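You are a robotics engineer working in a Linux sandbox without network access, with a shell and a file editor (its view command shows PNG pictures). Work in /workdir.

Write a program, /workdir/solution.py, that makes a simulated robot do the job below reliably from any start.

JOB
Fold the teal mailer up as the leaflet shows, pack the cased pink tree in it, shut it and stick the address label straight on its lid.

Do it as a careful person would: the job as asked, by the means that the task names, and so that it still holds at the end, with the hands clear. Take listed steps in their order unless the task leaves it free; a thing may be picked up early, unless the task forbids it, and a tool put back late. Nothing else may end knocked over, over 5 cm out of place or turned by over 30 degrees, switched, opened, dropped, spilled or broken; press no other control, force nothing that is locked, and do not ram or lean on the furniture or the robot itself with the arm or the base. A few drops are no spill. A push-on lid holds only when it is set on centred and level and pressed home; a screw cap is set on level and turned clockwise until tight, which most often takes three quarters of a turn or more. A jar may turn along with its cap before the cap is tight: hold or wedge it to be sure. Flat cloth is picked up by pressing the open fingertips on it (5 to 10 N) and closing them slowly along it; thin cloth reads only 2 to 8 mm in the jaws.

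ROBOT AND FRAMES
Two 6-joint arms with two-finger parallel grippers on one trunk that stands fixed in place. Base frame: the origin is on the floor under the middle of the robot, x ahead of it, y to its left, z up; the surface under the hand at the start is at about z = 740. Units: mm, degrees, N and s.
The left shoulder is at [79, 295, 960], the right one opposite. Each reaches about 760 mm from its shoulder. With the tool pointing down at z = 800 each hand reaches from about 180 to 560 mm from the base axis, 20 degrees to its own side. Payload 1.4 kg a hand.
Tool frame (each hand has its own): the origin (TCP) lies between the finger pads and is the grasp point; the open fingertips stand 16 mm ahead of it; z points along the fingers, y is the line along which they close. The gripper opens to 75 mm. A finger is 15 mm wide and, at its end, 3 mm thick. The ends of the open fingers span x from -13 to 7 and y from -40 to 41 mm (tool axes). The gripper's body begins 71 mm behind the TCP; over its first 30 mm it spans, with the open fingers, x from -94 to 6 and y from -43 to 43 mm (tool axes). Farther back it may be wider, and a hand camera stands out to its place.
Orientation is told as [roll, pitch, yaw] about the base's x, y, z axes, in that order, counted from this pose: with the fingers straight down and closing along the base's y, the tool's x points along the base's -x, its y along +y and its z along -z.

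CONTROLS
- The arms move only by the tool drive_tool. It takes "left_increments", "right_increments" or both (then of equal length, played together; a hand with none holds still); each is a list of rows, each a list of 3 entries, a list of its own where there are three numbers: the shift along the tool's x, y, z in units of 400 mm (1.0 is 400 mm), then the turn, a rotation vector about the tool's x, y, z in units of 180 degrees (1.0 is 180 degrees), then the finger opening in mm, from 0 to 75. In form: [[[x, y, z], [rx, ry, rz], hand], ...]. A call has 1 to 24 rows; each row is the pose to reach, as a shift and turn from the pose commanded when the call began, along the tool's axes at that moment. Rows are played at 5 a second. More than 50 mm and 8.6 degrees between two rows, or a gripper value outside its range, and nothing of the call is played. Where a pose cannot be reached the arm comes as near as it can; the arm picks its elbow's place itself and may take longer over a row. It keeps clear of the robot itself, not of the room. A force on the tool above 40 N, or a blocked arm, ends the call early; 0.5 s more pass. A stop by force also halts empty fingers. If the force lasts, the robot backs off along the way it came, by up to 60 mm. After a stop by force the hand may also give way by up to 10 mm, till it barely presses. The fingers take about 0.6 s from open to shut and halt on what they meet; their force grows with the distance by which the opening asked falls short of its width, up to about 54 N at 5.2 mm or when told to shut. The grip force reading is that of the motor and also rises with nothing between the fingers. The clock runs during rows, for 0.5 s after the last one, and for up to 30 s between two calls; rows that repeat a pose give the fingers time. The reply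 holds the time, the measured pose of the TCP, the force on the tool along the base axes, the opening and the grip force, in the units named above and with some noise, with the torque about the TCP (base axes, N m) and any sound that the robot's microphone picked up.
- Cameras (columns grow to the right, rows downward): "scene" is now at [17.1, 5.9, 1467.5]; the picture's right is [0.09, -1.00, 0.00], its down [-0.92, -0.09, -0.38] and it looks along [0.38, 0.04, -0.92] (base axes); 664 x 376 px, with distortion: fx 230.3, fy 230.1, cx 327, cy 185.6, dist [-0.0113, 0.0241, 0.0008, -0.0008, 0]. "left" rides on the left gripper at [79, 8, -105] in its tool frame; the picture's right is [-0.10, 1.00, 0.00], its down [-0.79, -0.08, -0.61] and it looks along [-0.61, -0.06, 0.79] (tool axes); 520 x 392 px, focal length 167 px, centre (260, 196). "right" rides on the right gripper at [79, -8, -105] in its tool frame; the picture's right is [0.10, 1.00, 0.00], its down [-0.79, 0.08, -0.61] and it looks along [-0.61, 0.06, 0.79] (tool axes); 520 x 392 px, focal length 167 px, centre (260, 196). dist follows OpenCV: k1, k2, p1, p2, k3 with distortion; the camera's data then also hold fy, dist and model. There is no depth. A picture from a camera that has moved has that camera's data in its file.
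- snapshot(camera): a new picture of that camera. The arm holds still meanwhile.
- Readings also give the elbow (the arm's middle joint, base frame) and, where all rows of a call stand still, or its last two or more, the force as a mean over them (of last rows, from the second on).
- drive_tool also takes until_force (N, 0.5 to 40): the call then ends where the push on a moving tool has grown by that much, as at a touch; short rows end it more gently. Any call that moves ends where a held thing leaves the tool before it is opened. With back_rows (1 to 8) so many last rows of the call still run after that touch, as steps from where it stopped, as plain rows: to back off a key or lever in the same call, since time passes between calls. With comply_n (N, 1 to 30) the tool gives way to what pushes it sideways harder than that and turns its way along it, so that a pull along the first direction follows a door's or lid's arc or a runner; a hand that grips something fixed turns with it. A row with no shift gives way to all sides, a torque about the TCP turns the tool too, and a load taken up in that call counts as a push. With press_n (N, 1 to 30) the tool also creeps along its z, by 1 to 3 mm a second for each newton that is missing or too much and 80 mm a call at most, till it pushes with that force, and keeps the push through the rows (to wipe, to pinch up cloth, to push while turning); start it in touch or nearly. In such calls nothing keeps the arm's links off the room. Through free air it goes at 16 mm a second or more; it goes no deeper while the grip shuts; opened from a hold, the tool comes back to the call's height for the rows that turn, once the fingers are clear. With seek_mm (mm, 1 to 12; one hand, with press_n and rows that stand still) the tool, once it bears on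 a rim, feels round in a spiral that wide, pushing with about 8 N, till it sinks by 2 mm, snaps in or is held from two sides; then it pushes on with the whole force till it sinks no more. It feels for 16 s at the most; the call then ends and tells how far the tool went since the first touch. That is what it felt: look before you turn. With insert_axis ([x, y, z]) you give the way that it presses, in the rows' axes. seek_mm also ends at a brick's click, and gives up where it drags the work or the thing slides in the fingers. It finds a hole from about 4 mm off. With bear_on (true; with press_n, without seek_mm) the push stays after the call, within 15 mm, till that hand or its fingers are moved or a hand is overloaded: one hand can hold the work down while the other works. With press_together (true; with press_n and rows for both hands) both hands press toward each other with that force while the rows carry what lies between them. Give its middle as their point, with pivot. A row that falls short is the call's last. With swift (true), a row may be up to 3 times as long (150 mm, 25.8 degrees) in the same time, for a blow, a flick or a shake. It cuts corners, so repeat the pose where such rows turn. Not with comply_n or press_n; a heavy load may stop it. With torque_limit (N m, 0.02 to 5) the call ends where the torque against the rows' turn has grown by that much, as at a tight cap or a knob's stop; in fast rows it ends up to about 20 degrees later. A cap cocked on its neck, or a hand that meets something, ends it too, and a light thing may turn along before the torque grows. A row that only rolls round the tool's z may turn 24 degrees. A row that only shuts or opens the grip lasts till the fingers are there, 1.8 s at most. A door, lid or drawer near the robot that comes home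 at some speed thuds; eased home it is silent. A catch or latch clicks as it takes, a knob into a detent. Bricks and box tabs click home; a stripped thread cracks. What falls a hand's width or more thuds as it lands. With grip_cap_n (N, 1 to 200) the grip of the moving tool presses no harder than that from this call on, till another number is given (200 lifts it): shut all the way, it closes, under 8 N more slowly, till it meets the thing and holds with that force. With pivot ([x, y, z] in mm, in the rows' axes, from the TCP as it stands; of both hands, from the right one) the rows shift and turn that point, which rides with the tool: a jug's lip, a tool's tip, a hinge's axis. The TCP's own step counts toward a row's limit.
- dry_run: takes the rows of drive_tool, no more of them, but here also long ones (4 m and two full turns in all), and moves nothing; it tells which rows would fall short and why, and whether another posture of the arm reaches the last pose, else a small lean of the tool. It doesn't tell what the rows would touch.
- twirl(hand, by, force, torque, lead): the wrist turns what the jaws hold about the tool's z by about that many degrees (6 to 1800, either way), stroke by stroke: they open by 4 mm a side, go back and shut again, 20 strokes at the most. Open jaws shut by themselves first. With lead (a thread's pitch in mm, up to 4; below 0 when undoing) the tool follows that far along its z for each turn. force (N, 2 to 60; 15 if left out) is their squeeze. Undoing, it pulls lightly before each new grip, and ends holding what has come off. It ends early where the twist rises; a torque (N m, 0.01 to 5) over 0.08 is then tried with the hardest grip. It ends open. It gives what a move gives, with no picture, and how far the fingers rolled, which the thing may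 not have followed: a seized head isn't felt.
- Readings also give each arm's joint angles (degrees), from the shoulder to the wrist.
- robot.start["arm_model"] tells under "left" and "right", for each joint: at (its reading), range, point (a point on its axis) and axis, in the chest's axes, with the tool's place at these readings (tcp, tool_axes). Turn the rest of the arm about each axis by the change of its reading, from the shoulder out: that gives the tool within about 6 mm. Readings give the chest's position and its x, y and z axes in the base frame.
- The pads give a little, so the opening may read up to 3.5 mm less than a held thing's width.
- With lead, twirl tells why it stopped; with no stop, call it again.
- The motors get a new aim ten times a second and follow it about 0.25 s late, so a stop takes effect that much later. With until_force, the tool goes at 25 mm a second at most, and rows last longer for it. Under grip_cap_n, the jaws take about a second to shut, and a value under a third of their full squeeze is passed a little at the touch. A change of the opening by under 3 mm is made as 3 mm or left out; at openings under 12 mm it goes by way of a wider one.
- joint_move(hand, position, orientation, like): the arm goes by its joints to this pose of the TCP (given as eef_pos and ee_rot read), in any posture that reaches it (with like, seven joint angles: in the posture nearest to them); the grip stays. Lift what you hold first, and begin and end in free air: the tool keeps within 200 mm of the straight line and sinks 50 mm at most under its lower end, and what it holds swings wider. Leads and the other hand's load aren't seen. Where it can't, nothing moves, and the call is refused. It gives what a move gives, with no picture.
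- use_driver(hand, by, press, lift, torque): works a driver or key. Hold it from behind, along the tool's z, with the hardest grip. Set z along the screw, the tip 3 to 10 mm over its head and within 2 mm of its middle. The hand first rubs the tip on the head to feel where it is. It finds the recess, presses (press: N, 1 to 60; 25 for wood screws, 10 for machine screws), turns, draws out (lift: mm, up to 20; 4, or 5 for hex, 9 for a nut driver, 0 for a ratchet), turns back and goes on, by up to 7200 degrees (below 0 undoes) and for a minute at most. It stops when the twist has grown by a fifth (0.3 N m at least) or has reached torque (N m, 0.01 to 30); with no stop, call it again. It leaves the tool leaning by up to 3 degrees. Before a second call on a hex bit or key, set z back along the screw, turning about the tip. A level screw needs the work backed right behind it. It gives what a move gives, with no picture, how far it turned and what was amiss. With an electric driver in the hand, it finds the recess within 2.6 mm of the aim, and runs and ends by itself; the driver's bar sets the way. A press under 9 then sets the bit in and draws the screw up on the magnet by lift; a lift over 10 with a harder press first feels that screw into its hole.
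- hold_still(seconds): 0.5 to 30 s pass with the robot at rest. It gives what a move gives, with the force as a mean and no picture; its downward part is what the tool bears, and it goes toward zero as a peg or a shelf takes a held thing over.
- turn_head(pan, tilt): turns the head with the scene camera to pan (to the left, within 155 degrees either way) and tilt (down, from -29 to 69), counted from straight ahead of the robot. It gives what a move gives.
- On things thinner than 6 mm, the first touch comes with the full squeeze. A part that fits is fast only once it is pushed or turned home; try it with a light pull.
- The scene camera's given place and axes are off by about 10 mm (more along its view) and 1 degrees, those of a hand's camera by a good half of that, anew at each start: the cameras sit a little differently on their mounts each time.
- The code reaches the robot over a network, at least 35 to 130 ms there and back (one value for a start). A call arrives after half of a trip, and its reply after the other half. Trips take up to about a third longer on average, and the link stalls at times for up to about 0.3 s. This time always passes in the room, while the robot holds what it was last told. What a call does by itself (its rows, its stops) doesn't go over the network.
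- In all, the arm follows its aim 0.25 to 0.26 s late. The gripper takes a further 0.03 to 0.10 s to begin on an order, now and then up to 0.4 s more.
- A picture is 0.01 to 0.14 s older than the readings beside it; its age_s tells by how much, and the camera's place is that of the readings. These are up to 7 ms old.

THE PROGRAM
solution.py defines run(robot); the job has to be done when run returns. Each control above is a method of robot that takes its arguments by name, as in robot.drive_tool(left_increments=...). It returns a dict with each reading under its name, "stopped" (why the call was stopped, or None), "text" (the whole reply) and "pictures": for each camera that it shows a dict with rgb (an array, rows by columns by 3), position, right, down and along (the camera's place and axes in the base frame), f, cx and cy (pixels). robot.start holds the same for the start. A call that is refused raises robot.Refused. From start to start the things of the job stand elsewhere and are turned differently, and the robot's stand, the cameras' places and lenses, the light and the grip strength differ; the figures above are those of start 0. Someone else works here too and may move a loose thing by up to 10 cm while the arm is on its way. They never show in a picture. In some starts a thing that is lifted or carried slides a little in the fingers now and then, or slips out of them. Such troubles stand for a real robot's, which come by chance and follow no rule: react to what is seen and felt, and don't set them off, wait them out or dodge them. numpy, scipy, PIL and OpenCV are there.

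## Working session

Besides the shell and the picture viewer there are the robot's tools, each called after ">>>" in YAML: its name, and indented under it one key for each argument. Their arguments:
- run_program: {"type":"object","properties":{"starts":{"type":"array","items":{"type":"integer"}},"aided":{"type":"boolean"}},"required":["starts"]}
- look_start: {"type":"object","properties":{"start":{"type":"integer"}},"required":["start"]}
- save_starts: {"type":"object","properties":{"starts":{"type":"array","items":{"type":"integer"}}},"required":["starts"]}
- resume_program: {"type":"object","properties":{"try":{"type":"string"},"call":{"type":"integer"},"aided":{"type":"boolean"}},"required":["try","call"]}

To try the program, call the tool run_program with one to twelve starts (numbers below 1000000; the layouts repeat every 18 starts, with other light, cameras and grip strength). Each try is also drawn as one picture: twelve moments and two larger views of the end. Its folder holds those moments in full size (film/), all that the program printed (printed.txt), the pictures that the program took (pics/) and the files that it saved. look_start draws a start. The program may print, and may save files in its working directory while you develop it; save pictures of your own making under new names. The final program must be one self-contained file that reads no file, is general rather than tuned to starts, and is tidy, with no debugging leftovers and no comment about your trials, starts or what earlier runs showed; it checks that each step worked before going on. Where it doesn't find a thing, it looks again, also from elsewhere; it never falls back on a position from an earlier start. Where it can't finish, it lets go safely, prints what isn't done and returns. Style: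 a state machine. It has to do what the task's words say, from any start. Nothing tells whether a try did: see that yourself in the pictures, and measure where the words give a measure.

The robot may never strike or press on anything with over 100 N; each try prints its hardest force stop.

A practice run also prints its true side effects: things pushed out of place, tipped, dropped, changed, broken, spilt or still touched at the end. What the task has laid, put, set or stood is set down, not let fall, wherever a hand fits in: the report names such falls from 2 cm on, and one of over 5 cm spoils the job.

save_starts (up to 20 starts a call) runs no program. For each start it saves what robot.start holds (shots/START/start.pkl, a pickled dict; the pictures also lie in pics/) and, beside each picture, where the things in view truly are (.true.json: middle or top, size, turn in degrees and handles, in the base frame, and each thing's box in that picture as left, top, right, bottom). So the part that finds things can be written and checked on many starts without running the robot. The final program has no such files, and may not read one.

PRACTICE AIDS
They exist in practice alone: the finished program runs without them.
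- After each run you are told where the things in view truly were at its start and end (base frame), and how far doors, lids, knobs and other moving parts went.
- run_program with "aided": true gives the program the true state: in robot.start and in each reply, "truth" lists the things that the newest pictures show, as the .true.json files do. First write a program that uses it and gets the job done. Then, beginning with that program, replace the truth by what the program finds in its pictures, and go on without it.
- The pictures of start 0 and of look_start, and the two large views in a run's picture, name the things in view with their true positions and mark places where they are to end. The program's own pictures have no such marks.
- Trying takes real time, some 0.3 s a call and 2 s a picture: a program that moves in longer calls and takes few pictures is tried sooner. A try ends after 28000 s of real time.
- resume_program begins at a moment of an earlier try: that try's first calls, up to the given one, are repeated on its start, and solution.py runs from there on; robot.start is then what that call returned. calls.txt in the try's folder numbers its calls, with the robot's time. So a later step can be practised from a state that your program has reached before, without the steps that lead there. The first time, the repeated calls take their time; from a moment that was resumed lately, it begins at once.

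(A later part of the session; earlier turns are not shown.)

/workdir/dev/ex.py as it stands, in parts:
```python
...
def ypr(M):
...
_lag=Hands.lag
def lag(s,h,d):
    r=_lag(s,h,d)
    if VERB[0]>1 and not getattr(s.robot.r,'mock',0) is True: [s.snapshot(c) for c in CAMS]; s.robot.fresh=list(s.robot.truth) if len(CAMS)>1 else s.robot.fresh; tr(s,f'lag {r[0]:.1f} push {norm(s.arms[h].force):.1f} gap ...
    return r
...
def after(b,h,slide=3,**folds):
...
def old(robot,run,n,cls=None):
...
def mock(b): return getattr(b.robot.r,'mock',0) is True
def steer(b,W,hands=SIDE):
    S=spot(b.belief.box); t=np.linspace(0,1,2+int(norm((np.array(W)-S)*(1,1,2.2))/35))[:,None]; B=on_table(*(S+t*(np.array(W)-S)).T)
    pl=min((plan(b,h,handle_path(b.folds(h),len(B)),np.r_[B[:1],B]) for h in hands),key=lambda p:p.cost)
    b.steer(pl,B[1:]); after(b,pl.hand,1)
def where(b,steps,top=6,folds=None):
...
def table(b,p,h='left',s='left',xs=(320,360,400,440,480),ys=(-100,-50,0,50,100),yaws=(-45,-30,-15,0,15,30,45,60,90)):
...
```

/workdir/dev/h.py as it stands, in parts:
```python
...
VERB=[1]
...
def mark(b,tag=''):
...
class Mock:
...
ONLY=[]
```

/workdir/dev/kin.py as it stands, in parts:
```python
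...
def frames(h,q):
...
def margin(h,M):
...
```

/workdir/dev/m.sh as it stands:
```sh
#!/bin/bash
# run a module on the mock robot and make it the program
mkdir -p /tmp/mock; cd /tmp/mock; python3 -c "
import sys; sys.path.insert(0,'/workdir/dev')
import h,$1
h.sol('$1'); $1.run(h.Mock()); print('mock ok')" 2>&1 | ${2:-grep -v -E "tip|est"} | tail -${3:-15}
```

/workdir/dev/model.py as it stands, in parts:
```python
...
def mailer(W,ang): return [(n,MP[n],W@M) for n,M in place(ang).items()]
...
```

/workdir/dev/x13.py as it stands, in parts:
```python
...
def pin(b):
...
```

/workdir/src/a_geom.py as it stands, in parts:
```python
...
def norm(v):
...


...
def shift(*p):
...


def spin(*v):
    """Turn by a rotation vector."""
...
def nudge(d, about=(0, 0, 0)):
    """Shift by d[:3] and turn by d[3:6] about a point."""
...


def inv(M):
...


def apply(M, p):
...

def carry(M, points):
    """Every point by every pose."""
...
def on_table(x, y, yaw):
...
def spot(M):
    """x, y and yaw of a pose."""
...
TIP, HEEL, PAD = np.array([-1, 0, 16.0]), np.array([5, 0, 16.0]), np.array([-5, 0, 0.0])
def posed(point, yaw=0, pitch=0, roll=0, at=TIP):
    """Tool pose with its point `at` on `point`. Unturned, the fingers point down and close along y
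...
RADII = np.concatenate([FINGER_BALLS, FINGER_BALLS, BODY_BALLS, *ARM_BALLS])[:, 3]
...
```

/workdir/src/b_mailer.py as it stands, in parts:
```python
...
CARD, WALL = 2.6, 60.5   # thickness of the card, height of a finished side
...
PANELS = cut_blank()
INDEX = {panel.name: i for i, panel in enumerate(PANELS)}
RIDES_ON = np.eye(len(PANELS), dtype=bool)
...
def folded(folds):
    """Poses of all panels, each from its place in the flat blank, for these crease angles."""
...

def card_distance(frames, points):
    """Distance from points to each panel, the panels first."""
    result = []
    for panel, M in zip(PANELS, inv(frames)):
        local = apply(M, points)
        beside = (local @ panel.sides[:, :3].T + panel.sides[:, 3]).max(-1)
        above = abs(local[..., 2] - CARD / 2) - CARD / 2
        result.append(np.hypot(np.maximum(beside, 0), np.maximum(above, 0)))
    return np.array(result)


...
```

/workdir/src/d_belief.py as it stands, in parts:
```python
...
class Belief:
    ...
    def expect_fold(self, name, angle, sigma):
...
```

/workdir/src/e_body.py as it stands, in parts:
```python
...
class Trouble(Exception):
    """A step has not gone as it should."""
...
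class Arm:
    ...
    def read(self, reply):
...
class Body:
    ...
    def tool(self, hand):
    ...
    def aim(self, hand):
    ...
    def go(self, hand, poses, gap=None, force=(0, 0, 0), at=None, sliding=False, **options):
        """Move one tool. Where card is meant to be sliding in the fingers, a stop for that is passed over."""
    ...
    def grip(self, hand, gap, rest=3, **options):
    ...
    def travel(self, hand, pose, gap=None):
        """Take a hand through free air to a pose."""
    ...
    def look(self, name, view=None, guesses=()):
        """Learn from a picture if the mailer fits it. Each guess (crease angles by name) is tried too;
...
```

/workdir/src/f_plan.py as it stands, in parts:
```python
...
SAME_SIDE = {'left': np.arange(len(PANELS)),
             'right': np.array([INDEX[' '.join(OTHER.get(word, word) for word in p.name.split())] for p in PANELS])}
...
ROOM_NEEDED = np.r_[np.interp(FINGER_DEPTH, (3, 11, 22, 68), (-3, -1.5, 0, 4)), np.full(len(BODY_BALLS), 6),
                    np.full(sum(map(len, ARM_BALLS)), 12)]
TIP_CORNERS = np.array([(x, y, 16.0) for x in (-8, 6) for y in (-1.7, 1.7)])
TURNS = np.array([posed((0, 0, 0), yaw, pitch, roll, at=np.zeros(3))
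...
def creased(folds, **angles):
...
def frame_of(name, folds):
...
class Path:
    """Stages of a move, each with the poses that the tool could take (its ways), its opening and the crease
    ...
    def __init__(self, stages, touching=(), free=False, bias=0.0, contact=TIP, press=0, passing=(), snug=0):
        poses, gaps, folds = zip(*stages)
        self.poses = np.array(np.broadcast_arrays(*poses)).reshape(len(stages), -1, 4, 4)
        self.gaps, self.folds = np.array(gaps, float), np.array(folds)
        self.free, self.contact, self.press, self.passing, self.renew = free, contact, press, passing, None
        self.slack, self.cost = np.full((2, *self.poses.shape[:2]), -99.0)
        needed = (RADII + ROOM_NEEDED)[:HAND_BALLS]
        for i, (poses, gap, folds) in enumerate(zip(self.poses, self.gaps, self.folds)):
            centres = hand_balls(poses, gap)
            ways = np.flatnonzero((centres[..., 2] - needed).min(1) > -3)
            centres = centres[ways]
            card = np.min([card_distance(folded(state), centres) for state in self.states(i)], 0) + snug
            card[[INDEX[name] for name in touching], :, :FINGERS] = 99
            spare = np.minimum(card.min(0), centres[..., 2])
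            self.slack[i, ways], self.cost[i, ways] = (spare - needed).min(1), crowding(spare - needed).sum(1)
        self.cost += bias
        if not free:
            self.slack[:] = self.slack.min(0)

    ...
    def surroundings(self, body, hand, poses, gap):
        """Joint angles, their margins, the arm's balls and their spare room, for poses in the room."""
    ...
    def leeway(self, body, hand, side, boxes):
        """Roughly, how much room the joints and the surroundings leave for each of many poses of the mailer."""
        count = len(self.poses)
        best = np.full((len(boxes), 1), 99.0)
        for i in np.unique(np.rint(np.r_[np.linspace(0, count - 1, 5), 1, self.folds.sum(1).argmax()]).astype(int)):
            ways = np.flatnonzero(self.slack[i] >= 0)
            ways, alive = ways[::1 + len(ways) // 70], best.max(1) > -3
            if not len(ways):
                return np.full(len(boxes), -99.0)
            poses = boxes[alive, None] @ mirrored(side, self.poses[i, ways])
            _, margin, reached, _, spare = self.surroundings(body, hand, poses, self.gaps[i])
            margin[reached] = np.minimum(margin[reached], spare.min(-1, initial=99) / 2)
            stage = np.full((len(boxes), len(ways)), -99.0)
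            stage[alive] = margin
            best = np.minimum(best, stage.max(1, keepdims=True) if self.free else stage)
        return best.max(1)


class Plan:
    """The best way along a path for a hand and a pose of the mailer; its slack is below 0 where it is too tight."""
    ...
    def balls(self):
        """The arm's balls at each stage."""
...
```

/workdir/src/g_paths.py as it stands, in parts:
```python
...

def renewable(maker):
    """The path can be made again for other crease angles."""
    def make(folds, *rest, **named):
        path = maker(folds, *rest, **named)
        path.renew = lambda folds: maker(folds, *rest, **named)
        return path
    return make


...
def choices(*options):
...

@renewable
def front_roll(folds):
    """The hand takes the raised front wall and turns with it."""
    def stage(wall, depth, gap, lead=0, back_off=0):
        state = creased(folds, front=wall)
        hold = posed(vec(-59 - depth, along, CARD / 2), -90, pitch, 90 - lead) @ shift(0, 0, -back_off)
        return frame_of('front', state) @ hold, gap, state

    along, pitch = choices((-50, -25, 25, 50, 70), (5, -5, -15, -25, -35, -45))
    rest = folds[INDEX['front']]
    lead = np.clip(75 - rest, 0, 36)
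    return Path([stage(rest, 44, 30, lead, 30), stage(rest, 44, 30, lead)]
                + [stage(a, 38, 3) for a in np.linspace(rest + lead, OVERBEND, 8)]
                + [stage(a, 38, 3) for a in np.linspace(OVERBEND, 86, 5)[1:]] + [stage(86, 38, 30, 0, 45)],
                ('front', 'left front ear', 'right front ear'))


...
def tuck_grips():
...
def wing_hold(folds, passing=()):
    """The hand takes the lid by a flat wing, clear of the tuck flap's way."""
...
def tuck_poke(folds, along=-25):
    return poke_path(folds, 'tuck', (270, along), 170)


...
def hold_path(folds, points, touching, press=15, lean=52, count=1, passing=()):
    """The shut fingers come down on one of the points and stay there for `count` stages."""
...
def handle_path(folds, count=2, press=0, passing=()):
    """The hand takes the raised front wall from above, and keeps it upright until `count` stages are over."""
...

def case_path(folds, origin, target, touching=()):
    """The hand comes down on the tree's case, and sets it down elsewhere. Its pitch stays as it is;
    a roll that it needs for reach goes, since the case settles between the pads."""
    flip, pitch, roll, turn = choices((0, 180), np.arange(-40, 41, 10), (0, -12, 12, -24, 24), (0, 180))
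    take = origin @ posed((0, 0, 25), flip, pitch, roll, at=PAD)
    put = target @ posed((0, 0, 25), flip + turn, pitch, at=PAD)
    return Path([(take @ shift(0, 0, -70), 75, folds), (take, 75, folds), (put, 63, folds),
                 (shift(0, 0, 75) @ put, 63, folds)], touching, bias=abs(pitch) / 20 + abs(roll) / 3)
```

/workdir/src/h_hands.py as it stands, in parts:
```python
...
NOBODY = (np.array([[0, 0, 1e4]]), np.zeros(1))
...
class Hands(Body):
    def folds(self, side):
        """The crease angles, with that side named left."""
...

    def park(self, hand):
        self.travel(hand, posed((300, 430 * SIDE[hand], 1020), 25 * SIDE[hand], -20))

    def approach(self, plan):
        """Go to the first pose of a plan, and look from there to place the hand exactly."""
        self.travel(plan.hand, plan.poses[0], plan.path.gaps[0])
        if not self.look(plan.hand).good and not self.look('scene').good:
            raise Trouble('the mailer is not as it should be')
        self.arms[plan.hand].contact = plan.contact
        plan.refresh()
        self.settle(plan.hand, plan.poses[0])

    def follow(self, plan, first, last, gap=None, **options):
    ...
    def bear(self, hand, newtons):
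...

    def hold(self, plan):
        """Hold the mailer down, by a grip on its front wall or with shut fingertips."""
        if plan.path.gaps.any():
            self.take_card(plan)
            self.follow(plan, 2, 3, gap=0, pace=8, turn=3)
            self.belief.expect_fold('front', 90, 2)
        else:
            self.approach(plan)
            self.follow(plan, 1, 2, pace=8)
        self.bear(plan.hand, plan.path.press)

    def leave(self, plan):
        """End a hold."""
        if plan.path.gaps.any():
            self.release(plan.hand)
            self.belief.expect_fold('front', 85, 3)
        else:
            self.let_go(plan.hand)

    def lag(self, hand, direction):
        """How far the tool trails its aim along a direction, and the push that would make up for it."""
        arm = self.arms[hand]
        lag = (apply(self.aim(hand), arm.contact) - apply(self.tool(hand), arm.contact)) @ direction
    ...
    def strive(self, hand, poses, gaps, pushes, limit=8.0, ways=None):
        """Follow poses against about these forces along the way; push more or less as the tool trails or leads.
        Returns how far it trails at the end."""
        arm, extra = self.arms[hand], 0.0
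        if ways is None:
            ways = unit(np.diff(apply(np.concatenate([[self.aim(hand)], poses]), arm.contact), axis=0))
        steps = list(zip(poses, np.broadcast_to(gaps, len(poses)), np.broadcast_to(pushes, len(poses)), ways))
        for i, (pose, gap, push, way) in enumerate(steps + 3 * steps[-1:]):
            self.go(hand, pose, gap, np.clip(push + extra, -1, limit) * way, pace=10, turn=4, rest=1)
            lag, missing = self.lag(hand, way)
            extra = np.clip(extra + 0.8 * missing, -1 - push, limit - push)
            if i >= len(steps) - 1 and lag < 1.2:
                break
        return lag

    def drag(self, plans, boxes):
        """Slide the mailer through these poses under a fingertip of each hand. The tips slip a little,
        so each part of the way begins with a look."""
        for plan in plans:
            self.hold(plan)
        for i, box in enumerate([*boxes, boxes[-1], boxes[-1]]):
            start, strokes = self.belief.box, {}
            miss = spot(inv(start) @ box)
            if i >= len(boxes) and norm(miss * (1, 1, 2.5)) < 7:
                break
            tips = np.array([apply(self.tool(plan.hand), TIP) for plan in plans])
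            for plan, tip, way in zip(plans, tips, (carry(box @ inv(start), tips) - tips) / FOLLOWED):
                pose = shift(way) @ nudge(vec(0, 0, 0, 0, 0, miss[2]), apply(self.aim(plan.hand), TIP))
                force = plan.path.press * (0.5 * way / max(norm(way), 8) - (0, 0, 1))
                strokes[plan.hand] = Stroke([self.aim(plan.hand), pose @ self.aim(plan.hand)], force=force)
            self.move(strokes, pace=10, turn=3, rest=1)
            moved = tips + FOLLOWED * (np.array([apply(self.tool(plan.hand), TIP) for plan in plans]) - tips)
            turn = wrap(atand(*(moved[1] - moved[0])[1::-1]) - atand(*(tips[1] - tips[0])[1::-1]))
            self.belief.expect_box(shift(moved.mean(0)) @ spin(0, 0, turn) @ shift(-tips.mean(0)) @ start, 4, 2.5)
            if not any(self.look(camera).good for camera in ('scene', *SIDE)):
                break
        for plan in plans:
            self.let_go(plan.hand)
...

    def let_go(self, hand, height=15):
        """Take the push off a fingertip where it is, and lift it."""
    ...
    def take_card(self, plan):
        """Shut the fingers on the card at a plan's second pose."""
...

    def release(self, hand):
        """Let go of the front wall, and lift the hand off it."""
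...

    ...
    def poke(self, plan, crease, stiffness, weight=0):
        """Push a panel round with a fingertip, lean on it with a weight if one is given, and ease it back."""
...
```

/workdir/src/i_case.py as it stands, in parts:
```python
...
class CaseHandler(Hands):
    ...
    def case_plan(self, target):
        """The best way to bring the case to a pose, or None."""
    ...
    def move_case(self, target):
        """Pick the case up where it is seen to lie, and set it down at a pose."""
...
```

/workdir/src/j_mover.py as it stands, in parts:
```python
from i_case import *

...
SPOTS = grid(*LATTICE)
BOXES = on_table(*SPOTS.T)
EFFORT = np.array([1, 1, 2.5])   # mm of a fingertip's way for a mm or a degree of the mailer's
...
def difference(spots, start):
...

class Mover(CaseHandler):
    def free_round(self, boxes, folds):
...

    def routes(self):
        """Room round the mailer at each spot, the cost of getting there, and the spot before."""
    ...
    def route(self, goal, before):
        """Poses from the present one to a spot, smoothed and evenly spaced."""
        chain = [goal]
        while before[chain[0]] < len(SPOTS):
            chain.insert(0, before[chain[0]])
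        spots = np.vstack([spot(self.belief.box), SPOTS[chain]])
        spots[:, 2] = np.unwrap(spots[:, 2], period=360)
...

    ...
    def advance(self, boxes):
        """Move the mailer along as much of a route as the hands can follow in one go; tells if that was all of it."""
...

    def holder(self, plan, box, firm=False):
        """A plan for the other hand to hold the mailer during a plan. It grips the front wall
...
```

```bash
cd /workdir; python3 - <<'E'
s=open('src/b_mailer.py').read()
s=s.replace('''def card_distance(frames, points):
    """Distance from points to each panel, the panels first."""
    result = []
    for panel, M in zip(PANELS, inv(frames)):
        local = apply(M, points)
        beside = (local @ panel.sides[:, :3].T + panel.sides[:, 3]).max(-1)
''','''def card_distance(frames, points, panels=PANELS):
    """Distance from points to each panel, the panels first."""
    result = []
    for panel in panels:
        M = frames[INDEX[panel.name]]
        local = (points - M[:3, 3]) @ M[:3, :3]
        beside = (local @ panel.sides[:, :3].T + panel.sides[:, 3]).max(-1)
''')
open('src/b_mailer.py','w').write(s)
s=open('src/f_plan.py').read()
s=s.replace('''            _, margin, reached, _, spare = self.surroundings(body, hand, poses, self.gaps[i])
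            margin[reached] = np.minimum(margin[reached], spare.min(-1, initial=99) / 2)
''','''            _, margin, reached, centres, spare = self.surroundings(body, hand, poses, self.gaps[i])
            wrist = carry(inv(boxes[alive])[np.nonzero(reached)[0]], centres[:, -3:])
            card = card_distance(folded(self.folds[i][SAME_SIDE[side]]), wrist, LID_PANELS).min(0)
            spare[:, -3:] = np.minimum(spare[:, -3:], card - (RADII + ROOM_NEEDED)[-3:])
            margin[reached] = np.minimum(margin[reached], spare.min(-1, initial=99) / 2)
''')
s=s.replace('''TIP_CORNERS =''','''LID_PANELS = [panel for panel, rides in zip(PANELS, RIDES_ON) if rides[INDEX['lid']]]
TIP_CORNERS =''')
open('src/f_plan.py','w').write(s)
E
cat > dev/t33.py <<'E'
from x13 import *
b=old(Mock(),'072',831); B=b.belief; pin(b); F=creased(B.folds,lid=0,tuck=0,left_wing=0,right_wing=0); tree=b.room.tree; b.room.tree=None
T=shift(0,0,CARD)@spin(0,0,90)
for pitches in ((0,),(-30,)):
    pitch,turn=choices(pitches,(0,180)); put=T@posed((0,0,25),turn,pitch,at=PAD)
    p=Path([(put,63,F),(put,63,F),(shift(0,0,75)@put,63,F)]); print(pitches,p.slack[0]); table(b,p,yaws=(-30,-15,0,15,30,45,60))
pk=tuck_poke(F); print('poke',pk.slack.max(1)); table(b,pk,'right','right',yaws=(-45,-30,-15,0,15))
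p=wing_hold(F,[f[SAME_SIDE['right']] for f in pk.folds[1::2]]); print('hold'); table(b,p,yaws=(-30,-15,0,15,30))
E
cd dev; python3 t33.py
```

```text
(0,) [1.8 1.8]
left  -30  .  .  .  .  . |  .  .  .  .  . |  .  .  .  .  . |  .  .  .  .  . |  .  .  .  .  . |
left  -15  .  .  .  .  . |  .  .  .  .  . |  .  .  .  .  . |  .  .  .  .  . |  .  .  .  .  . |
left    0  .  .  .  .  . |  .  .  .  .  . |  .  .  .  .  . |  .  .  .  .  . |  .  .  .  .  . |
left   15  2  3  1  .  . |  .  1  .  .  . |  .  .  .  .  . |  .  .  .  .  . |  .  .  .  .  . |
left   30  1  8  6  5  2 |  .  6  5  3  1 |  .  .  4  2  . |  .  .  .  0  . |  .  .  .  .  . |
left   45  1  9  9  9  8 |  .  8  9  8  6 |  .  .  8  7  5 |  .  .  .  6  4 |  .  .  .  .  3 |
left   60  3  9  9  9  9 |  .  8  9  9  9 |  .  .  9  9  9 |  .  .  .  9  8 |  .  .  .  .  5 |
(-30,) [1.4 1.4]
left  -30  .  .  .  .  . |  .  .  .  .  . |  .  .  .  .  . |  .  .  .  .  . |  .  .  .  .  . |
left  -15  .  .  .  .  . |  .  .  .  .  . |  .  .  .  .  . |  .  .  .  .  . |  .  .  .  .  . |
left    0  .  .  .  .  . |  .  .  .  .  . |  .  .  .  .  . |  .  .  .  .  . |  .  .  .  .  . |
left   15  .  .  .  .  . |  .  .  .  .  . |  .  .  .  .  . |  .  .  .  .  . |  .  .  .  .  . |
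left   30  9  6  3  .  . |  6  4  1  .  . |  4  1  .  .  . |  2  .  .  .  . |  0  .  .  .  . |
left   45  5  6  7  8  5 |  6  7  8  7  3 |  7  8  8  5  1 |  8  9  6  3  . |  8  7  4  1  . |
left   60  2  3  3  3  3 |  3  3  4  6  7 |  3  4  5  6  8 |  4  5  6  7  9 |  5  6  7  8  7 |
poke [18.1  4.1  4.1  4.1  4.1  4.1  4.1  4.1  4.1  4.1  4.1]
right  -45 38 37 35 32 32 | 37 37 37 35 31 | 33 33 32 29 26 | 27 27 26 23 19 | 20 20 18 15 10 |
right  -30 35 35 35 32 29 | 30 30 29 26 23 | 24 23 22 19 15 | 16 15 13 10  4 |  5  2  .  .  . |
right  -15 30 28 25 22 18 | 24 22 18 14  9 | 16 14  9  1  . |  5  1  .  .  . |  .  .  .  .  . |
right    0 24 22 17 11 -0 | 17 14  8  .  . |  7  1  .  .  . |  .  .  .  .  . |  .  .  .  .  . |
right   15 15 14  8  .  . |  7  3  .  .  . |  .  .  .  .  . |  .  .  .  .  . |  .  .  .  .  . |
hold
left  -30  .  .  .  .  . |  .  .  .  .  . |  .  .  .  .  . |  .  .  .  .  . |  .  .  .  .  . |
left  -15 23 21 17 13  8 | 18 16 11  6  1 |  8  4  0  .  . |  .  .  .  .  . |  .  .  .  .  . |
left    0 34 34 29 26 21 | 33 31 28 24 18 | 27 27 24 19 13 | 23 21 20 13  6 | 16 14 11  3  . |
left   15 42 42 42 34 23 | 43 39 39 33 24 | 38 37 34 32 24 | 33 34 33 31 25 | 31 29 28 26 22 |
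left   30 28 28 27 28 28 | 35 35 36 36 37 | 40 42 42 42 40 | 41 43 42 39 37 | 41 39 39 37 32 |
```

```bash
cd /workdir; python3 - <<'E'
s=open('src/j_mover.py').read()
i=s.index("    def holder(self")
s=s[:i]+'''    def bring(self, goal):
        """Move the mailer to a spot of the lattice, or as near as a few goes bring it."""
        for _ in range(9):
            arrived = self.advance(self.route(goal, self.routes()[2]))
            self.review()
            if arrived and norm(difference(SPOTS[goal], spot(self.belief.box)) * EFFORT) < 18:
                return

    def cast(self, options, box, tolerance):
        """Plans for the working and the holding hand, or None."""
        plans = [(Plan(self, option.hand, option.side, option.path, box,
                       NOBODY if option.holds else self.balls(OTHER[option.hand])), option) for option in options]
        for plan, option in sorted(plans, key=lambda pair: pair[0].cost):
            if plan.slack < tolerance:
                continue
            if not option.holds:
                return plan, None
            hand, worker = OTHER[plan.hand], tuple(np.concatenate(part) for part in zip(*plan.balls()))
            for path in option.holds:
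                holder = Plan(self, hand, hand, path, box, (len(path.gaps) - 1) * [NOBODY] + [worker])
                if holder.slack >= tolerance:
                    return plan, holder

    def best_spot(self, options, later):
        """A spot that suits these options, and as many of the jobs that follow as can share it."""
        free, cost, _ = self.routes()
        spots = np.flatnonzero((free > 8) & (cost < 5e3) & (abs(SPOTS[:, 2]) <= 60))
        rooms = [np.full(len(SPOTS), 99.0)]
        for job in chain([options], later):
            room = np.full(len(SPOTS), -99.0)
            room[spots] = np.max([option.leeway(self, BOXES[spots]) for option in job], 0)
            spots = spots[room[spots] > 1]
            if not len(spots):
                break
            rooms.append(np.minimum(rooms[-1], room))
        merit = np.sum([np.where(room > 1, 6 + np.minimum(room, 12) / len(rooms), 0) for room in rooms[1:]], 0) - cost / 60
        merit[(rooms[1:] or [0 * cost])[0] <= 1] = -np.inf
        for tolerance in (0, -2):
            left = merit.copy()
            for _ in range(12):
                goal = left.argmax()
                if left[goal] > -np.inf and self.cast(options, BOXES[goal], tolerance):
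                    return goal
                left[norm(difference(SPOTS, SPOTS[goal]) * EFFORT) < 40] = -np.inf
        raise Trouble('there is no place where the hands can do it')

    def arrange(self, options, later=()):
        """Plans for a job; the mailer is first moved if it does not lie well for any of the options."""
        for tolerance in (-0.5, -2, -2.5):
            plans = self.cast(options(), self.belief.box, tolerance)
            if plans:
                return plans
            self.bring(self.best_spot(options(), later))
        raise Trouble('the mailer does not come to lie where the hands can do it')
'''
s=s.replace('''class Mover(CaseHandler):''','''class Option:
    """One way to share a job out: a path for one hand, and paths on which the other could hold the mailer."""

    def __init__(self, hand, side, path, folds, holds=()):
        self.hand, self.side, self.path = hand, side, path
        mirror = SAME_SIDE[OTHER[hand]]
        passing = path.folds[1::2, SAME_SIDE[side]][:, mirror]
        self.holds = [hold for make in holds if (hold := make(folds[mirror], passing))]

    def leeway(self, body, boxes):
        room, other = self.path.leeway(body, self.hand, self.side, boxes), OTHER[self.hand]
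        fit = room > 0
        if self.holds and fit.any():
            room[fit] = np.minimum(room[fit], np.max([hold.leeway(body, other, other, boxes[fit]) for hold in self.holds], 0))
        return room


class Mover(CaseHandler):
    def review(self):
        """Take both hands out of the way, and look at the mailer."""
        for hand in SIDE:
            self.park(hand)
        return self.look('scene')
''')
s=s.replace("from i_case import *","from itertools import chain\nfrom i_case import *")
s=s.replace('''        chain = [goal]
        while before[chain[0]] < len(SPOTS):
            chain.insert(0, before[chain[0]])
        spots = np.vstack([spot(self.belief.box), SPOTS[chain]])''','''        steps = [goal]
        while before[steps[0]] < len(SPOTS):
            steps.insert(0, before[steps[0]])
        spots = np.vstack([spot(self.belief.box), SPOTS[steps]])''')
open('src/j_mover.py','w').write(s)

s=open('src/g_paths.py').read()
s=s.replace('''def case_path(folds, origin, target, touching=()):''','''def moving(folds, passing):
    return RIDES_ON @ np.ptp(np.vstack([folds, passing]), axis=0) > 0


def front_hold(folds, passing):
    if folds[INDEX['front']] > 60 and not moving(folds, passing)[INDEX['front']]:
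        return handle_path(folds, press=9, passing=passing)


def fingertip_hold(folds, passing):
    """A fingertip presses on a panel that lies flat; that does not keep the mailer from tipping."""
    points, moves = [(0, -50, CARD), (0, 50, CARD)], moving(folds, passing)
    for side, s in SIDE.items():
        if folds[INDEX[f'{side} outer']] < 8 and not moves[INDEX[f'{side} inner']]:
            points += [(-20, 115 * s, CARD), (20, 115 * s, CARD), (0, 135 * s, CARD)]
    touching = [p.name for p, m in zip(PANELS, moves) if not m and p.name.endswith(('bottom', 'outer', 'top'))]
    return hold_path(folds, points, touching, passing=passing)


def packing_path(folds, pitches):
    """Setting the case down in the mailer, with the hand at any of these pitches."""
    put = PACKED @ posed((0, 0, 25), *choices((0, 180), pitches), at=PAD)
    return Path([(shift(0, 0, 75) @ put, 63, folds), (put, 63, folds)])


def case_path(folds, origin, target, touching=()):''')
s=s.replace('''

def renewable''','''PACKED = shift(0, 0, CARD) @ spin(0, 0, 90)   # the case in the mailer


def renewable''',1)
open('src/g_paths.py','w').write(s)

s=open('src/h_hands.py').read()
a=s.index("    def park("); b=s.index("    def approach(")
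s=s[:a]+'''    def park(self, hand):
        pose = posed((300, 430 * SIDE[hand], 1020), 25 * SIDE[hand], -20)
        if norm((self.aim(hand) - pose)[:3, 3]) > 10:
            self.travel(hand, pose)

'''+s[b:]
a=s.index("    def hold("); b=s.index("    def lag(")
s=s[:a]+'''    def hold(self, plan):
        """Hold the mailer, by a grip on its card or with shut fingertips."""
        if plan.path.gaps.any():
            self.take_card(plan)
            self.follow(plan, 2, 3, gap=0, pace=8, turn=3)
            if 'front' in plan.path.touching:
                self.belief.expect_fold('front', 90, 2)
        else:
            self.approach(plan)
            self.follow(plan, 1, 2, pace=8)
        self.bear(plan.hand, plan.path.press)

    def leave(self, plan):
        """End a hold."""
        if plan.path.gaps.any():
            self.release(plan)
            if 'front' in plan.path.touching:
                self.belief.expect_fold('front', 85, 3)
        else:
            self.let_go(plan.hand)

'''+s[b:]
a=s.index("    def release("); b=s.index("    def steer(")
s=s[:a]+'''    def release(self, plan):
        """Let go of the card, and draw the hand off it the way it came."""
        hand = plan.hand
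        self.go(hand, self.tool(hand))
        self.grip(hand, plan.path.gaps[0], rest=2, grip_cap_n=200)
        self.go(hand, self.aim(hand) @ inv(plan.local[1]) @ plan.local[0])

'''+s[b:]
s=s.replace("        self.release(plan.hand)\n","        self.release(plan)\n")
open('src/h_hands.py','w').write(s)
s=open('src/f_plan.py').read()
s=s.replace("        self.free, self.contact, self.press, self.passing, self.renew = free, contact, press, passing, None\n","        self.touching, self.free, self.contact, self.press = touching, free, contact, press\n        self.passing, self.renew = passing, None\n")
open('src/f_plan.py','w').write(s)
E
cat >> dev/ex.py <<'E'
def O(b,make,holds=(),sides=SIDE,same=False,folds=None):
    def f():
        F=b.belief.folds if folds is None else folds
        return [Option(h,s,p,F,holds) for s in sides for p in [make(F[SAME_SIDE[s]])] for h in ([s] if same else SIDE)]
    return f
_bs=Mover.best_spot
def bs(s,*a):
    t=time.time(); g=_bs(s,*a); print('spot',SPOTS[g],f'{time.time()-t:.0f}s'); return g
Mover.best_spot=bs
_ar=Mover.arrange
def ar(s,*a):
    pl,ho=_ar(s,*a); print(' use',pl.hand,pl.side,f'{pl.slack:.0f}',ypr(pl.local[[1,-1]]).round().tolist(),*(('hold',apply(ho.local[1],TIP),ypr(ho.local[1]).round(),f'{ho.slack:.0f}') if ho else ()),'at',spot(s.belief.box)); return pl,ho
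Mover.arrange=ar
E
cat > dev/x13.py <<'E'
from ex import *
def pin(b):
    B=b.belief; B.expect_fold('bottom',0,.01)
    for s in SIDE:
        for n,a in (('outer',89.6),('top',80),('inner',100),('front ear',89.5),('back ear',89.5)): B.expect_fold(f'{s} {n}',a,.3)
def run(robot):
    b=old(robot,'072',831); VERB[0]=0; B=b.belief; pin(b); ONLY[:]='front back lid tuck Lwing Rwing'.split()
    b.look('scene')
    b.arrange(O(b,lambda f:packing_path(f,(-30,)),sides=['left'],same=True))
    T=B.box@PACKED
    pl=b.case_plan(T); print(pl and (pl.hand,pl.slack,ypr(pl.local).round().tolist()))
    b.move_case(T); b.room.tree=None; after(b,'left',1); print(getattr(b.robot,'truth',{}).get('cased pink tree'),spot(B.box)); mark(b,'packed')
    pl,ho=b.arrange(O(b,tuck_poke,[wing_hold],same=True)); mark(b,'arranged')
    b.hold(ho); mark(b,'held'); VERB[0]=2
    b.poke(pl,'tuck',3); VERB[0]=0; B.expect_fold('tuck',100,10); b.park(pl.hand); b.leave(ho); after(b,'left right',3); mark(b,'tuck')
E
dev/m.sh x13 "grep -v est" 22
```

```text
spot [380. -40.  40.] 2s
 use left left 2 [[-90.0, -30.0, 0.0], [-90.0, -30.0, 0.0]] at [380. -40.  40.]
('left', np.float64(1.6884499259394659), [[-40.0, -30.0, 0.0], [-40.0, -30.0, 0.0], [-90.0, -30.0, 0.0], [-90.0, -30.0, 0.0]])
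  MOCK clear left [187.4 -24.9  81.3 510.4]
869  | None
None [380. -40.  40.]
spot [360. -20.  10.] 27s
 use left left 2 [[-75.0, -50.0, -40.0], [-75.0, -50.0, 30.0]] hold [ 65.6 -79.  117.1] [-90.  45.  -4.] 11 at [360. -20.  10.]
918  | None
mock ok
```

>>> resume_program:
  try: "072_start8"
  call: 831
  aided: true

```text
start 8: the program ran to its end; ended at 1615 s after 112 calls; force stops 0; side effects: none; picture: runs/073_start8/film.png
truly, at the start (base frame, mm): teal mailer middle [401.0, 14.0, 741.0], turned -96.0 degrees; cased pink tree middle [578.0, 191.0, 760.0], turned 142.0 degrees; teal mailer inside top [405.0, 14.0, 743.0], turned -96.0 degrees; address label middle [566.0, -280.0, 815.0], turned -73.0 degrees; orange carnelian tree middle [371.0, 485.0, 772.0], turned -90.0 degrees; yellow citrine tree middle [406.0, 425.0, 772.0], turned -90.0 degrees; purple amethyst tree middle [451.0, 485.0, 772.0], turned -90.0 degrees; blue sodalite tree middle [486.0, 425.0, 772.0], turned -90.0 degrees; stepped side middle [483.0, 551.0, 850.0], turned -90.0 degrees; stepped side middle [483.0, 599.0, 850.0], turned -90.0 degrees; slotted block middle [484.0, 575.0, 750.0], turned -90.0 degrees; green aventurine tree middle [536.0, 485.0, 772.0], turned -90.0 degrees; new roller middle [531.0, -750.0, 766.0], turned -90.0 degrees; roller cradle middle [531.0, -745.0, 752.0], turned -90.0 degrees; red garnet tree middle [571.0, 425.0, 772.0], turned -90.0 degrees; teal mailer left inner wall middle [421.0, 195.0, 741.0], turned to 0.0 degrees (shut 90.0, open 0.0)
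truly, at the end (base frame, mm): teal mailer middle [349.0, -17.0, 741.0], turned -76.0 degrees; cased pink tree middle [348.0, -14.0, 763.0], turned 104.0 degrees; teal mailer inside top [353.0, -16.0, 743.0], turned -76.0 degrees; address label middle [566.0, -280.0, 815.0], turned -73.0 degrees; orange carnelian tree middle [371.0, 485.0, 772.0], turned -90.0 degrees; yellow citrine tree middle [406.0, 425.0, 772.0], turned -90.0 degrees; purple amethyst tree middle [451.0, 485.0, 772.0], turned -90.0 degrees; blue sodalite tree middle [486.0, 425.0, 772.0], turned -90.0 degrees; stepped side middle [483.0, 551.0, 850.0], turned -90.0 degrees; stepped side middle [483.0, 599.0, 850.0], turned -90.0 degrees; green aventurine tree middle [536.0, 485.0, 772.0], turned -90.0 degrees; slotted block middle [484.0, 575.0, 750.0], turned -90.0 degrees; red garnet tree middle [571.0, 425.0, 772.0], turned -90.0 degrees; teal mailer right lid wing middle [438.0, -96.0, 858.0], turned to 1.2 degrees (shut 90.0, open 0.0); teal mailer left lid wing middle [391.0, 95.0, 858.0], turned to 0.5 degrees (shut 90.0, open 0.0); teal mailer right wall top middle [369.0, -100.0, 800.0], turned to 80.4 degrees (shut 90.0, open 0.0)
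truly, parts that move: teal mailer left inner wall turns from 90 (shut) to 0 (open) degrees: 0 at the start, 0 to 100.1 on the way, 100.1 at the end; teal mailer front wall turns from 90 (shut) to 0 (open) degrees: 88.9 at the start, 88.3 to 89.9 on the way, 89.8 at the end; teal mailer right inner wall turns from 90 (shut) to 0 (open) degrees: 14 at the start, 14 to 110.7 on the way, 98.8 at the end; teal mailer left wall top turns from 90 (shut) to 0 (open) degrees: 79.1 at the start, 79.1 to 79.1 on the way, 79.1 at the end; teal mailer left outer wall turns from 90 (shut) to 0 (open) degrees: 89.6 at the start, 89.6 to 89.6 on the way, 89.6 at the end; teal mailer right front ear turns from 90 (shut) to 0 (open) degrees: 80.8 at the start, 80.8 to 93.5 on the way, 89.5 at the end; teal mailer left back ear turns from 90 (shut) to 0 (open) degrees: 89.5 at the start, 89.5 to 89.5 on the way, 89.5 at the end; teal mailer right outer wall turns from 90 (shut) to 0 (open) degrees: 24.5 at the start, 24.5 to 90.6 on the way, 89.6 at the end
spot [380. -40.  40.] 2s
 use left left 3 [[-90.0, -30.0, 0.0], [-90.0, -30.0, 0.0]] at [379.1 -36.9  40.4]
('left', np.float64(2.767964863735795), [[-40.0, -30.0, 0.0], [-40.0, -30.0, 0.0], [-90.0, -30.0, 0.0], [-90.0, -30.0, 0.0]])
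876  | front 90 back 86 lid 0 tuck 0 Lwing 0 Rwing 0 0
{'name': 'cased pink tree', 'centre': [377.0, -29.0, 763.0], 'size': [100.0, 52.0, 41.0], 'yaw': 130.0, 'tilt': 0, 'foot_top_z': [743.0, 784.0]} [379.2 -36.9  40.4]
## mark 876 packed t=1486 real=88
spot [360. -20.  10.] 31s
 use left left 2 [[-75.0, -50.0, -40.0], [-75.0, -50.0, 30.0]] hold [ 68.2 -79.  116.9] [-90.  45.  -4.] 11 at [357.  -19.8  10.4]
## mark 897 arranged t=1550 real=203
## mark 908 held t=1576 real=222
   fit 911 left 0.97 28
911  | front 90 back 86 lid -0 tuck 0 Lwing 0 Rwing -0 0
   fit 912 scene 0.87 174
912  | front 90 back 86 lid -0 tuck 0 Lwing 0 Rwing -0 0
916 lag 0.3 push 0.0 gap 0.0 tip [ 81.4 -27.  214.2] | front 90 back 86 lid -0 tuck 1 Lwing 0 Rwing -0 0
918 lag 5.2 push 0.8 gap 0.0 tip [ 73.7 -26.7 214.9] | front 90 back 86 lid 1 tuck 5 Lwing 0 Rwing 1 0
920 lag 9.0 push 1.9 gap 0.0 tip [ 65.  -26.9 213. ] | front 90 back 86 lid 2 tuck 7 Lwing 0 Rwing 3 0
922 lag 9.1 push 3.2 gap 0.0 tip [ 56.1 -27.3 205.8] | front 90 back 86 lid 3 tuck 12 Lwing 0 Rwing 6 0
924 lag 10.7 push 4.4 gap 0.0 tip [ 51.2 -27.9 198.8] | front 90 back 86 lid 3 tuck 24 Lwing 0 Rwing 7 0
926 lag 12.4 push 4.5 gap 0.0 tip [ 50.6 -28.4 192. ] | front 90 back 86 lid 3 tuck 37 Lwing 0 Rwing 7 0
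928 lag 10.5 push 4.5 gap 0.0 tip [ 54.8 -28.6 185.2] | front 90 back 86 lid 2 tuck 50 Lwing 0 Rwing 7 0
930 lag 3.9 push 4.5 gap 0.0 tip [ 62.1 -29.  178.4] | front 90 back 86 lid 2 tuck 63 Lwing 0 Rwing 7 0
932 lag -5.5 push 4.5 gap 0.0 tip [ 72.4 -30.6 174.4] | front 90 back 86 lid 2 tuck 76 Lwing 0 Rwing 6 1
934 lag -15.1 push 3.7 gap 0.0 tip [ 82.  -31.3 171.9] | front 90 back 86 lid 2 tuck 78 Lwing 0 Rwing 5 2
943  | front 90 back 86 lid 0 tuck 44 Lwing 0 Rwing 1 0
## mark 943 tuck t=1615 real=318
```

```bash
cd /workdir; python3 - <<'E'
s=open('src/h_hands.py').read()
a=s.index("        steps = list(zip(poses"); b=s.index("    def drag(")
s=s[:a]+'''        steps = list(zip(poses, np.broadcast_to(gaps, len(poses)), np.broadcast_to(pushes, len(poses)), ways))
        for i, (pose, gap, push, way) in enumerate(steps):
            for _ in range(4):
                force = np.clip(push + extra, -1, limit)
                self.go(hand, pose, gap, force * way, pace=10, turn=4, rest=1)
                lag, missing = self.lag(hand, way)
                extra = np.clip(extra + 0.8 * missing, -1 - push, limit - push)
                if lag < (4.5 if i < len(steps) - 1 else 1.2) or force == limit:
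                    break
        return lag

'''+s[b:]
open('src/h_hands.py','w').write(s)
s=open('src/g_paths.py').read()
s=s.replace("(270, along), 170)","(274, along), 170)")
open('src/g_paths.py','w').write(s)
E
cat > dev/x14.py <<'E'
from x13 import *
def run(robot):
    b=old(robot,'073',897); VERB[0]=0; B=b.belief; ONLY[:]='lid tuck Lwing Rwing'.split()
    pl,ho=b.arrange(O(b,tuck_poke,[wing_hold],same=True,sides=['left']))
    b.hold(ho); mark(b,'held'); VERB[0]=2
    b.poke(pl,'tuck',6); VERB[0]=0; B.expect_fold('tuck',100,10); b.park(pl.hand); b.leave(ho); after(b,'left right',3); mark(b,'tuck')
E
dev/m.sh x14 "grep -v est" 22
```

```text
 use left left 3 [[-75.0, -50.0, -40.0], [-75.0, -50.0, 30.0]] hold [ 68.2 -79.  116.9] [-90.  45.  -4.] 11 at [357.  -19.8  10.4]
931  | None
mock ok
```

>>> resume_program:
  try: "073_start8"
  call: 897
  aided: true

```text
start 8: the program ran to its end; ended at 1611 s after 49 calls; force stops 0; side effects: none; picture: runs/074_start8/film.png
truly, at the start (base frame, mm): teal mailer middle [401.0, 14.0, 741.0], turned -96.0 degrees; cased pink tree middle [578.0, 191.0, 760.0], turned 142.0 degrees; teal mailer inside top [405.0, 14.0, 743.0], turned -96.0 degrees; address label middle [566.0, -280.0, 815.0], turned -73.0 degrees; orange carnelian tree middle [371.0, 485.0, 772.0], turned -90.0 degrees; yellow citrine tree middle [406.0, 425.0, 772.0], turned -90.0 degrees; purple amethyst tree middle [451.0, 485.0, 772.0], turned -90.0 degrees; blue sodalite tree middle [486.0, 425.0, 772.0], turned -90.0 degrees; stepped side middle [483.0, 551.0, 850.0], turned -90.0 degrees; stepped side middle [483.0, 599.0, 850.0], turned -90.0 degrees; slotted block middle [484.0, 575.0, 750.0], turned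 -90.0 degrees; green aventurine tree middle [536.0, 485.0, 772.0], turned -90.0 degrees; new roller middle [531.0, -750.0, 766.0], turned -90.0 degrees; roller cradle middle [531.0, -745.0, 752.0], turned -90.0 degrees; red garnet tree middle [571.0, 425.0, 772.0], turned -90.0 degrees; teal mailer left inner wall middle [421.0, 195.0, 741.0], turned to 0.0 degrees (shut 90.0, open 0.0)
truly, at the end (base frame, mm): teal mailer middle [346.0, -23.0, 741.0], turned -75.0 degrees; cased pink tree middle [344.0, -22.0, 763.0], turned 106.0 degrees; teal mailer inside top [349.0, -22.0, 743.0], turned -75.0 degrees; address label middle [566.0, -280.0, 815.0], turned -73.0 degrees; orange carnelian tree middle [371.0, 485.0, 772.0], turned -90.0 degrees; yellow citrine tree middle [406.0, 425.0, 772.0], turned -90.0 degrees; purple amethyst tree middle [451.0, 485.0, 772.0], turned -90.0 degrees; blue sodalite tree middle [486.0, 425.0, 772.0], turned -90.0 degrees; stepped side middle [483.0, 551.0, 850.0], turned -90.0 degrees; stepped side middle [483.0, 599.0, 850.0], turned -90.0 degrees; green aventurine tree middle [536.0, 485.0, 772.0], turned -90.0 degrees; slotted block middle [484.0, 575.0, 750.0], turned -90.0 degrees; red garnet tree middle [571.0, 425.0, 772.0], turned -90.0 degrees; teal mailer right lid wing middle [437.0, -100.0, 858.0], turned to 0.9 degrees (shut 90.0, open 0.0); teal mailer right wall top middle [368.0, -105.0, 800.0], turned to 80.4 degrees (shut 90.0, open 0.0); teal mailer left lid wing middle [385.0, 90.0, 858.0], turned to 0.5 degrees (shut 90.0, open 0.0)
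truly, parts that move: teal mailer left inner wall turns from 90 (shut) to 0 (open) degrees: 0 at the start, 0 to 100.1 on the way, 100.1 at the end; teal mailer left lid wing turns from 90 (shut) to 0 (open) degrees: 0.5 at the start, 0.5 to 0.5 on the way, 0.5 at the end; teal mailer left wall top turns from 90 (shut) to 0 (open) degrees: 79.1 at the start, 79.1 to 79.1 on the way, 79.1 at the end; teal mailer front wall turns from 90 (shut) to 0 (open) degrees: 88.7 at the start, 88.7 to 89.9 on the way, 89.8 at the end; teal mailer left outer wall turns from 90 (shut) to 0 (open) degrees: 89.6 at the start, 89.6 to 89.6 on the way, 89.6 at the end; teal mailer lid turns from 90 (shut) to 0 (open) degrees: 0.2 at the start, -0.4 to 3 on the way, -0.1 at the end; teal mailer right wall top turns from 90 (shut) to 0 (open) degrees: 80.4 at the start, 80.4 to 80.4 on the way, 80.4 at the end; teal mailer back wall turns from 90 (shut) to 0 (open) degrees: 85.5 at the start, 85.5 to 85.6 on the way, 85.6 at the end
 use left left 3 [[-75.0, -50.0, -40.0], [-75.0, -50.0, 30.0]] hold [ 68.2 -79.  116.9] [-90.  45.  -4.] 11 at [357.  -19.8  10.4]
## mark 909 held t=1570 real=24
   fit 912 left 0.96 26
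912  | lid 0 tuck 0 Lwing 0 Rwing -0 0
   fit 913 scene 0.86 164
913  | lid 0 tuck 0 Lwing 0 Rwing -0 0
917 lag 0.1 push 0.0 gap 0.0 tip [ 81.4 -27.5 217.9] | lid 0 tuck 1 Lwing 0 Rwing -0 0
919 lag 3.2 push 1.5 gap 0.0 tip [ 70.5 -26.8 218.8] | lid 1 tuck 6 Lwing 0 Rwing 2 0
921 lag 4.6 push 2.8 gap 0.0 tip [ 59.7 -27.  212.9] | lid 2 tuck 8 Lwing 0 Rwing 6 0
923 lag 3.3 push 3.3 gap 0.0 tip [ 58.8 -26.8 211.9] | lid 2 tuck 8 Lwing 0 Rwing 7 0
925 lag -0.7 push 4.4 gap 0.0 tip [ 50.5 -23.8 197.9] | lid 3 tuck 9 Lwing 0 Rwing 12 0
927 lag 2.7 push 5.1 gap 0.0 tip [ 45.2 -24.3 192.3] | lid 3 tuck 19 Lwing 0 Rwing 14 0
929 lag 1.8 push 6.0 gap 0.0 tip [ 47.7 -22.9 181.3] | lid 3 tuck 33 Lwing 0 Rwing 14 0
931 lag 0.6 push 6.8 gap 0.0 tip [ 52.5 -20.5 173.9] | lid 3 tuck 47 Lwing 0 Rwing 14 0
933 lag -3.7 push 7.5 gap 0.0 tip [ 66.3 -19.1 171.9] | lid 3 tuck 65 Lwing 0 Rwing 10 2
935 lag -12.4 push 7.3 gap 0.0 tip [ 78.7 -20.  171.6] | lid 3 tuck 79 Lwing 0 Rwing 8 3
937 lag -21.6 push 4.6 gap 0.0 tip [ 88.4 -24.9 170.7] | lid 3 tuck 81 Lwing 0 Rwing 5 3
946  | lid -0 tuck 46 Lwing 0 Rwing 1 0
## mark 946 tuck t=1611 real=135
```

```bash
cd /workdir; python3 - <<'E'
s=open('src/g_paths.py').read()
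a=s.index("@renewable\ndef tuck_roll"); b=s.index("@renewable\ndef tuck_squeeze")
s=s[:a]+'''@renewable
def tuck_roll(folds, last=112, lead=25):
    """The hand takes the tuck flap, leaning forward already, and turns with it."""
    def stage(tuck, gap, back_off=0, lean=0):
        state = creased(folds, tuck=tuck)
        flap = frame_of('tuck', state)
        return shift(back_off * flap[:3, 0]) @ flap @ nudge(vec(0, 0, 0, 0, -lean, 0), (258, 0, 0)) @ grips, gap, state

    (grips, bias), rest = tuck_grips(), folds[INDEX['tuck']]
    lead = max(lead - rest, 0)
    return Path([stage(rest, 44, 42, lead), stage(rest, 44, 0, lead)] + [stage(a, 3) for a in np.linspace(rest + lead, last, 8)]
                + [stage(a, 3) for a in np.linspace(last, 0.6 * last, 4)[1:]] + [stage(0.6 * last, 34, 48)],
                ('tuck',), bias=bias, contact=PAD)


'''+s[b:]
open('src/g_paths.py','w').write(s)
E
cat > dev/t33.py <<'E'
from x13 import *
b=old(Mock(),'073',897); B=b.belief; F=creased(B.folds,lid=0,tuck=0,left_wing=0,right_wing=0)
F2=creased(F,left_wing=84,right_wing=84)
for f,last in ((F2,112),(F2,125)):
    p=tuck_roll(f,last); print(p.slack[0].reshape(6,8).round()); table(b,p,xs=(360,400,440,480,520),ys=(-150,-100,-50,0,50),yaws=(-60,-45,-30,-15,0,15,30,45,60))
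p=tuck_roll(F2,112); why(b,'left',p,on_table(460,-50,0),NOBODY,range(16,32))
E
cd dev; python3 t33.py
```

```text
[[ -8.  -8.   9.  21.  17.  10.   1. -13.]
 [ 11.  18.  20.   4. -19. -15. -25. -21.]
 [-17.  -1.  20.  21.  21.   7.  -9. -12.]
 [ 15.  18.  14.  -1. -12. -11. -17. -16.]
 [-11.  13.  20.  13.   2.  -6.  -9.  -8.]
 [  4.   8.  -2.  -9.  -6.  -9.  -7.  -9.]]
left  -60  .  .  .  .  . |  .  .  .  .  . |  .  .  .  .  . |  .  .  .  .  . |  .  .  .  .  . |
left  -45  .  .  .  .  . |  .  .  .  .  . |  .  .  .  .  . |  .  .  .  .  . |  .  .  .  .  . |
left  -30  .  .  .  .  . |  .  .  .  .  . |  .  .  .  .  . |  .  .  .  .  . |  .  .  .  .  . |
left  -15  .  .  .  .  . |  .  .  .  .  . |  .  .  .  .  . |  .  .  .  .  . |  .  .  .  .  . |
left    0  .  .  .  .  . |  .  .  .  .  . |  2  .  .  .  . |  .  0  .  .  . |  .  .  .  .  . |
left   15  .  .  .  .  . |  .  .  .  .  . |  2  .  .  .  . |  7  0  .  .  . |  .  5 -0  .  . |
left   30  .  .  .  .  . | -0  .  .  .  . |  4  .  .  .  . |  4  2  .  .  . |  5  6  1  .  . |
left   45  .  .  .  .  . |  .  .  .  .  . |  0  .  .  .  . |  1  2  .  .  . |  2  3  3  .  . |
left   60  .  .  .  .  . |  .  .  .  .  . |  .  .  .  .  . |  .  .  .  .  . |  .  .  .  .  . |
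[[-16. -10. -10.  -2.  -3.  -8.  -3. -13.]
 [ -8.  -3.  -3.  -5. -20. -20. -25. -21.]
 [-20. -12.  -3.  -2.  -3.  -7. -18. -13.]
 [ -3.  -3.  -3. -10. -17. -12. -17. -16.]
 [-11.  -1.  -3.  -2. -14. -12.  -9.  -8.]
 [ -5.  -3. -12. -10.  -7. -11.  -8.  -9.]]
left  -60  .  .  .  .  . |  .  .  .  .  . |  .  .  .  .  . |  .  .  .  .  . |  .  .  .  .  . |
left  -45  .  .  .  .  . |  .  .  .  .  . |  .  .  .  .  . |  .  .  .  .  . |  .  .  .  .  . |
left  -30  .  .  .  .  . |  .  .  .  .  . |  .  .  .  .  . |  .  .  .  .  . |  .  .  .  .  . |
left  -15  .  .  .  .  . |  .  .  .  .  . |  .  .  .  .  . |  .  .  .  .  . |  .  .  .  .  . |
left    0  .  .  .  .  . |  .  .  .  .  . |  .  .  .  .  . |  .  .  .  .  . |  .  .  .  .  . |
left   15  .  .  .  .  . |  .  .  .  .  . |  .  .  .  .  . |  .  .  .  .  . |  .  .  .  .  . |
left   30  .  .  .  .  . |  .  .  .  .  . |  .  .  .  .  . |  .  .  .  .  . |  .  .  .  .  . |
left   45  .  .  .  .  . |  .  .  .  .  . |  .  .  .  .  . |  .  .  .  .  . |  .  .  .  .  . |
left   60  .  .  .  .  . |  .  .  .  .  . |  .  .  .  .  . |  .  .  .  .  . |  .  .  .  .  . |
  way 16 0:J3=-126 1:J3=-112 2:J3=-105 3:J3=-78 4:J3=-53 5:J3=-30 6:J3=-8 7:J3=34 8:J6=-124 9:J6=-158 10:J5=177 11:J3=7 12:J3=-21 13:J3=-13
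  way 17 0:J3=-89 1:J3=-72 2:J3=-65 3:J3=-30 4:J3=4 9:J4=-98
  way 18 0:J3=-51 1:J3=-33 2:J3=-26 3:J3=25 9:J4=-98
  way 19 0:J3=-15 1:J3=4 2:J3=12 9:J4=-100
  way 20 0:J3=30 8:J4=-86 9:J4=-102
  way 21 8:J4=-88 9:J4=-102 10:J4=-84
  way 22 8:J4=-87 9:J4=-99
  way 23 6:body-Lwing-1 7:body-Lwing-4 8:fing-Lwing-11 9:J4=-91 10:fing-Lwing-10 11:body-Lwing-3
  way 24 0:J3=-82 1:J3=-65 2:J3=-58 3:J6=144 4:J6=148 5:J6=152 6:J6=152 7:J6=139 8:J4=-97 9:J4=-130 10:J5=176 11:J6=147 12:J6=152 13:J6=162
  way 25 0:J3=-43 1:J3=-24 2:J3=-16 3:J6=131 4:J6=131 5:J6=129 6:J6=121 9:J4=-114 12:J6=126 13:J6=133
  way 26 0:J3=-6 1:J6=121 2:J6=122 3:J6=122 4:J6=120 5:J6=116 8:J4=-86 9:J4=-109 13:J6=117
  way 27 0:J6=116 1:J6=116 2:J6=117 3:J6=116 8:J4=-88 9:J4=-107
  way 28 8:J4=-88 9:J4=-104 10:J4=-84
  way 29 7:fing-Lwing-4 8:J4=-84 9:J4=-98 10:fing-Lwing-10 11:fing-Lwing-0
  way 30 0:J6=116 1:J6=116 2:J6=117 6:fing-Lwing-3 7:fing-Lwing-6 8:fing-Lwing-16 9:J4=-88 10:fing-Lwing-14 11:fing-Lwing-5 12:fing-Lwing-0
  way 31 0:J6=127 1:J6=128 2:J6=128 3:J6=121 4:J6=114 5:fing-Lwing-9 6:fing-Lwing-9 7:fing-Lwing-13 8:fing-Lwing-15 9:fing-Lwing-15 10:fing-Lwing-16 11:fing-Lwing-10 12:fing-Lwing-9 13:fing-Lwing-4
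```

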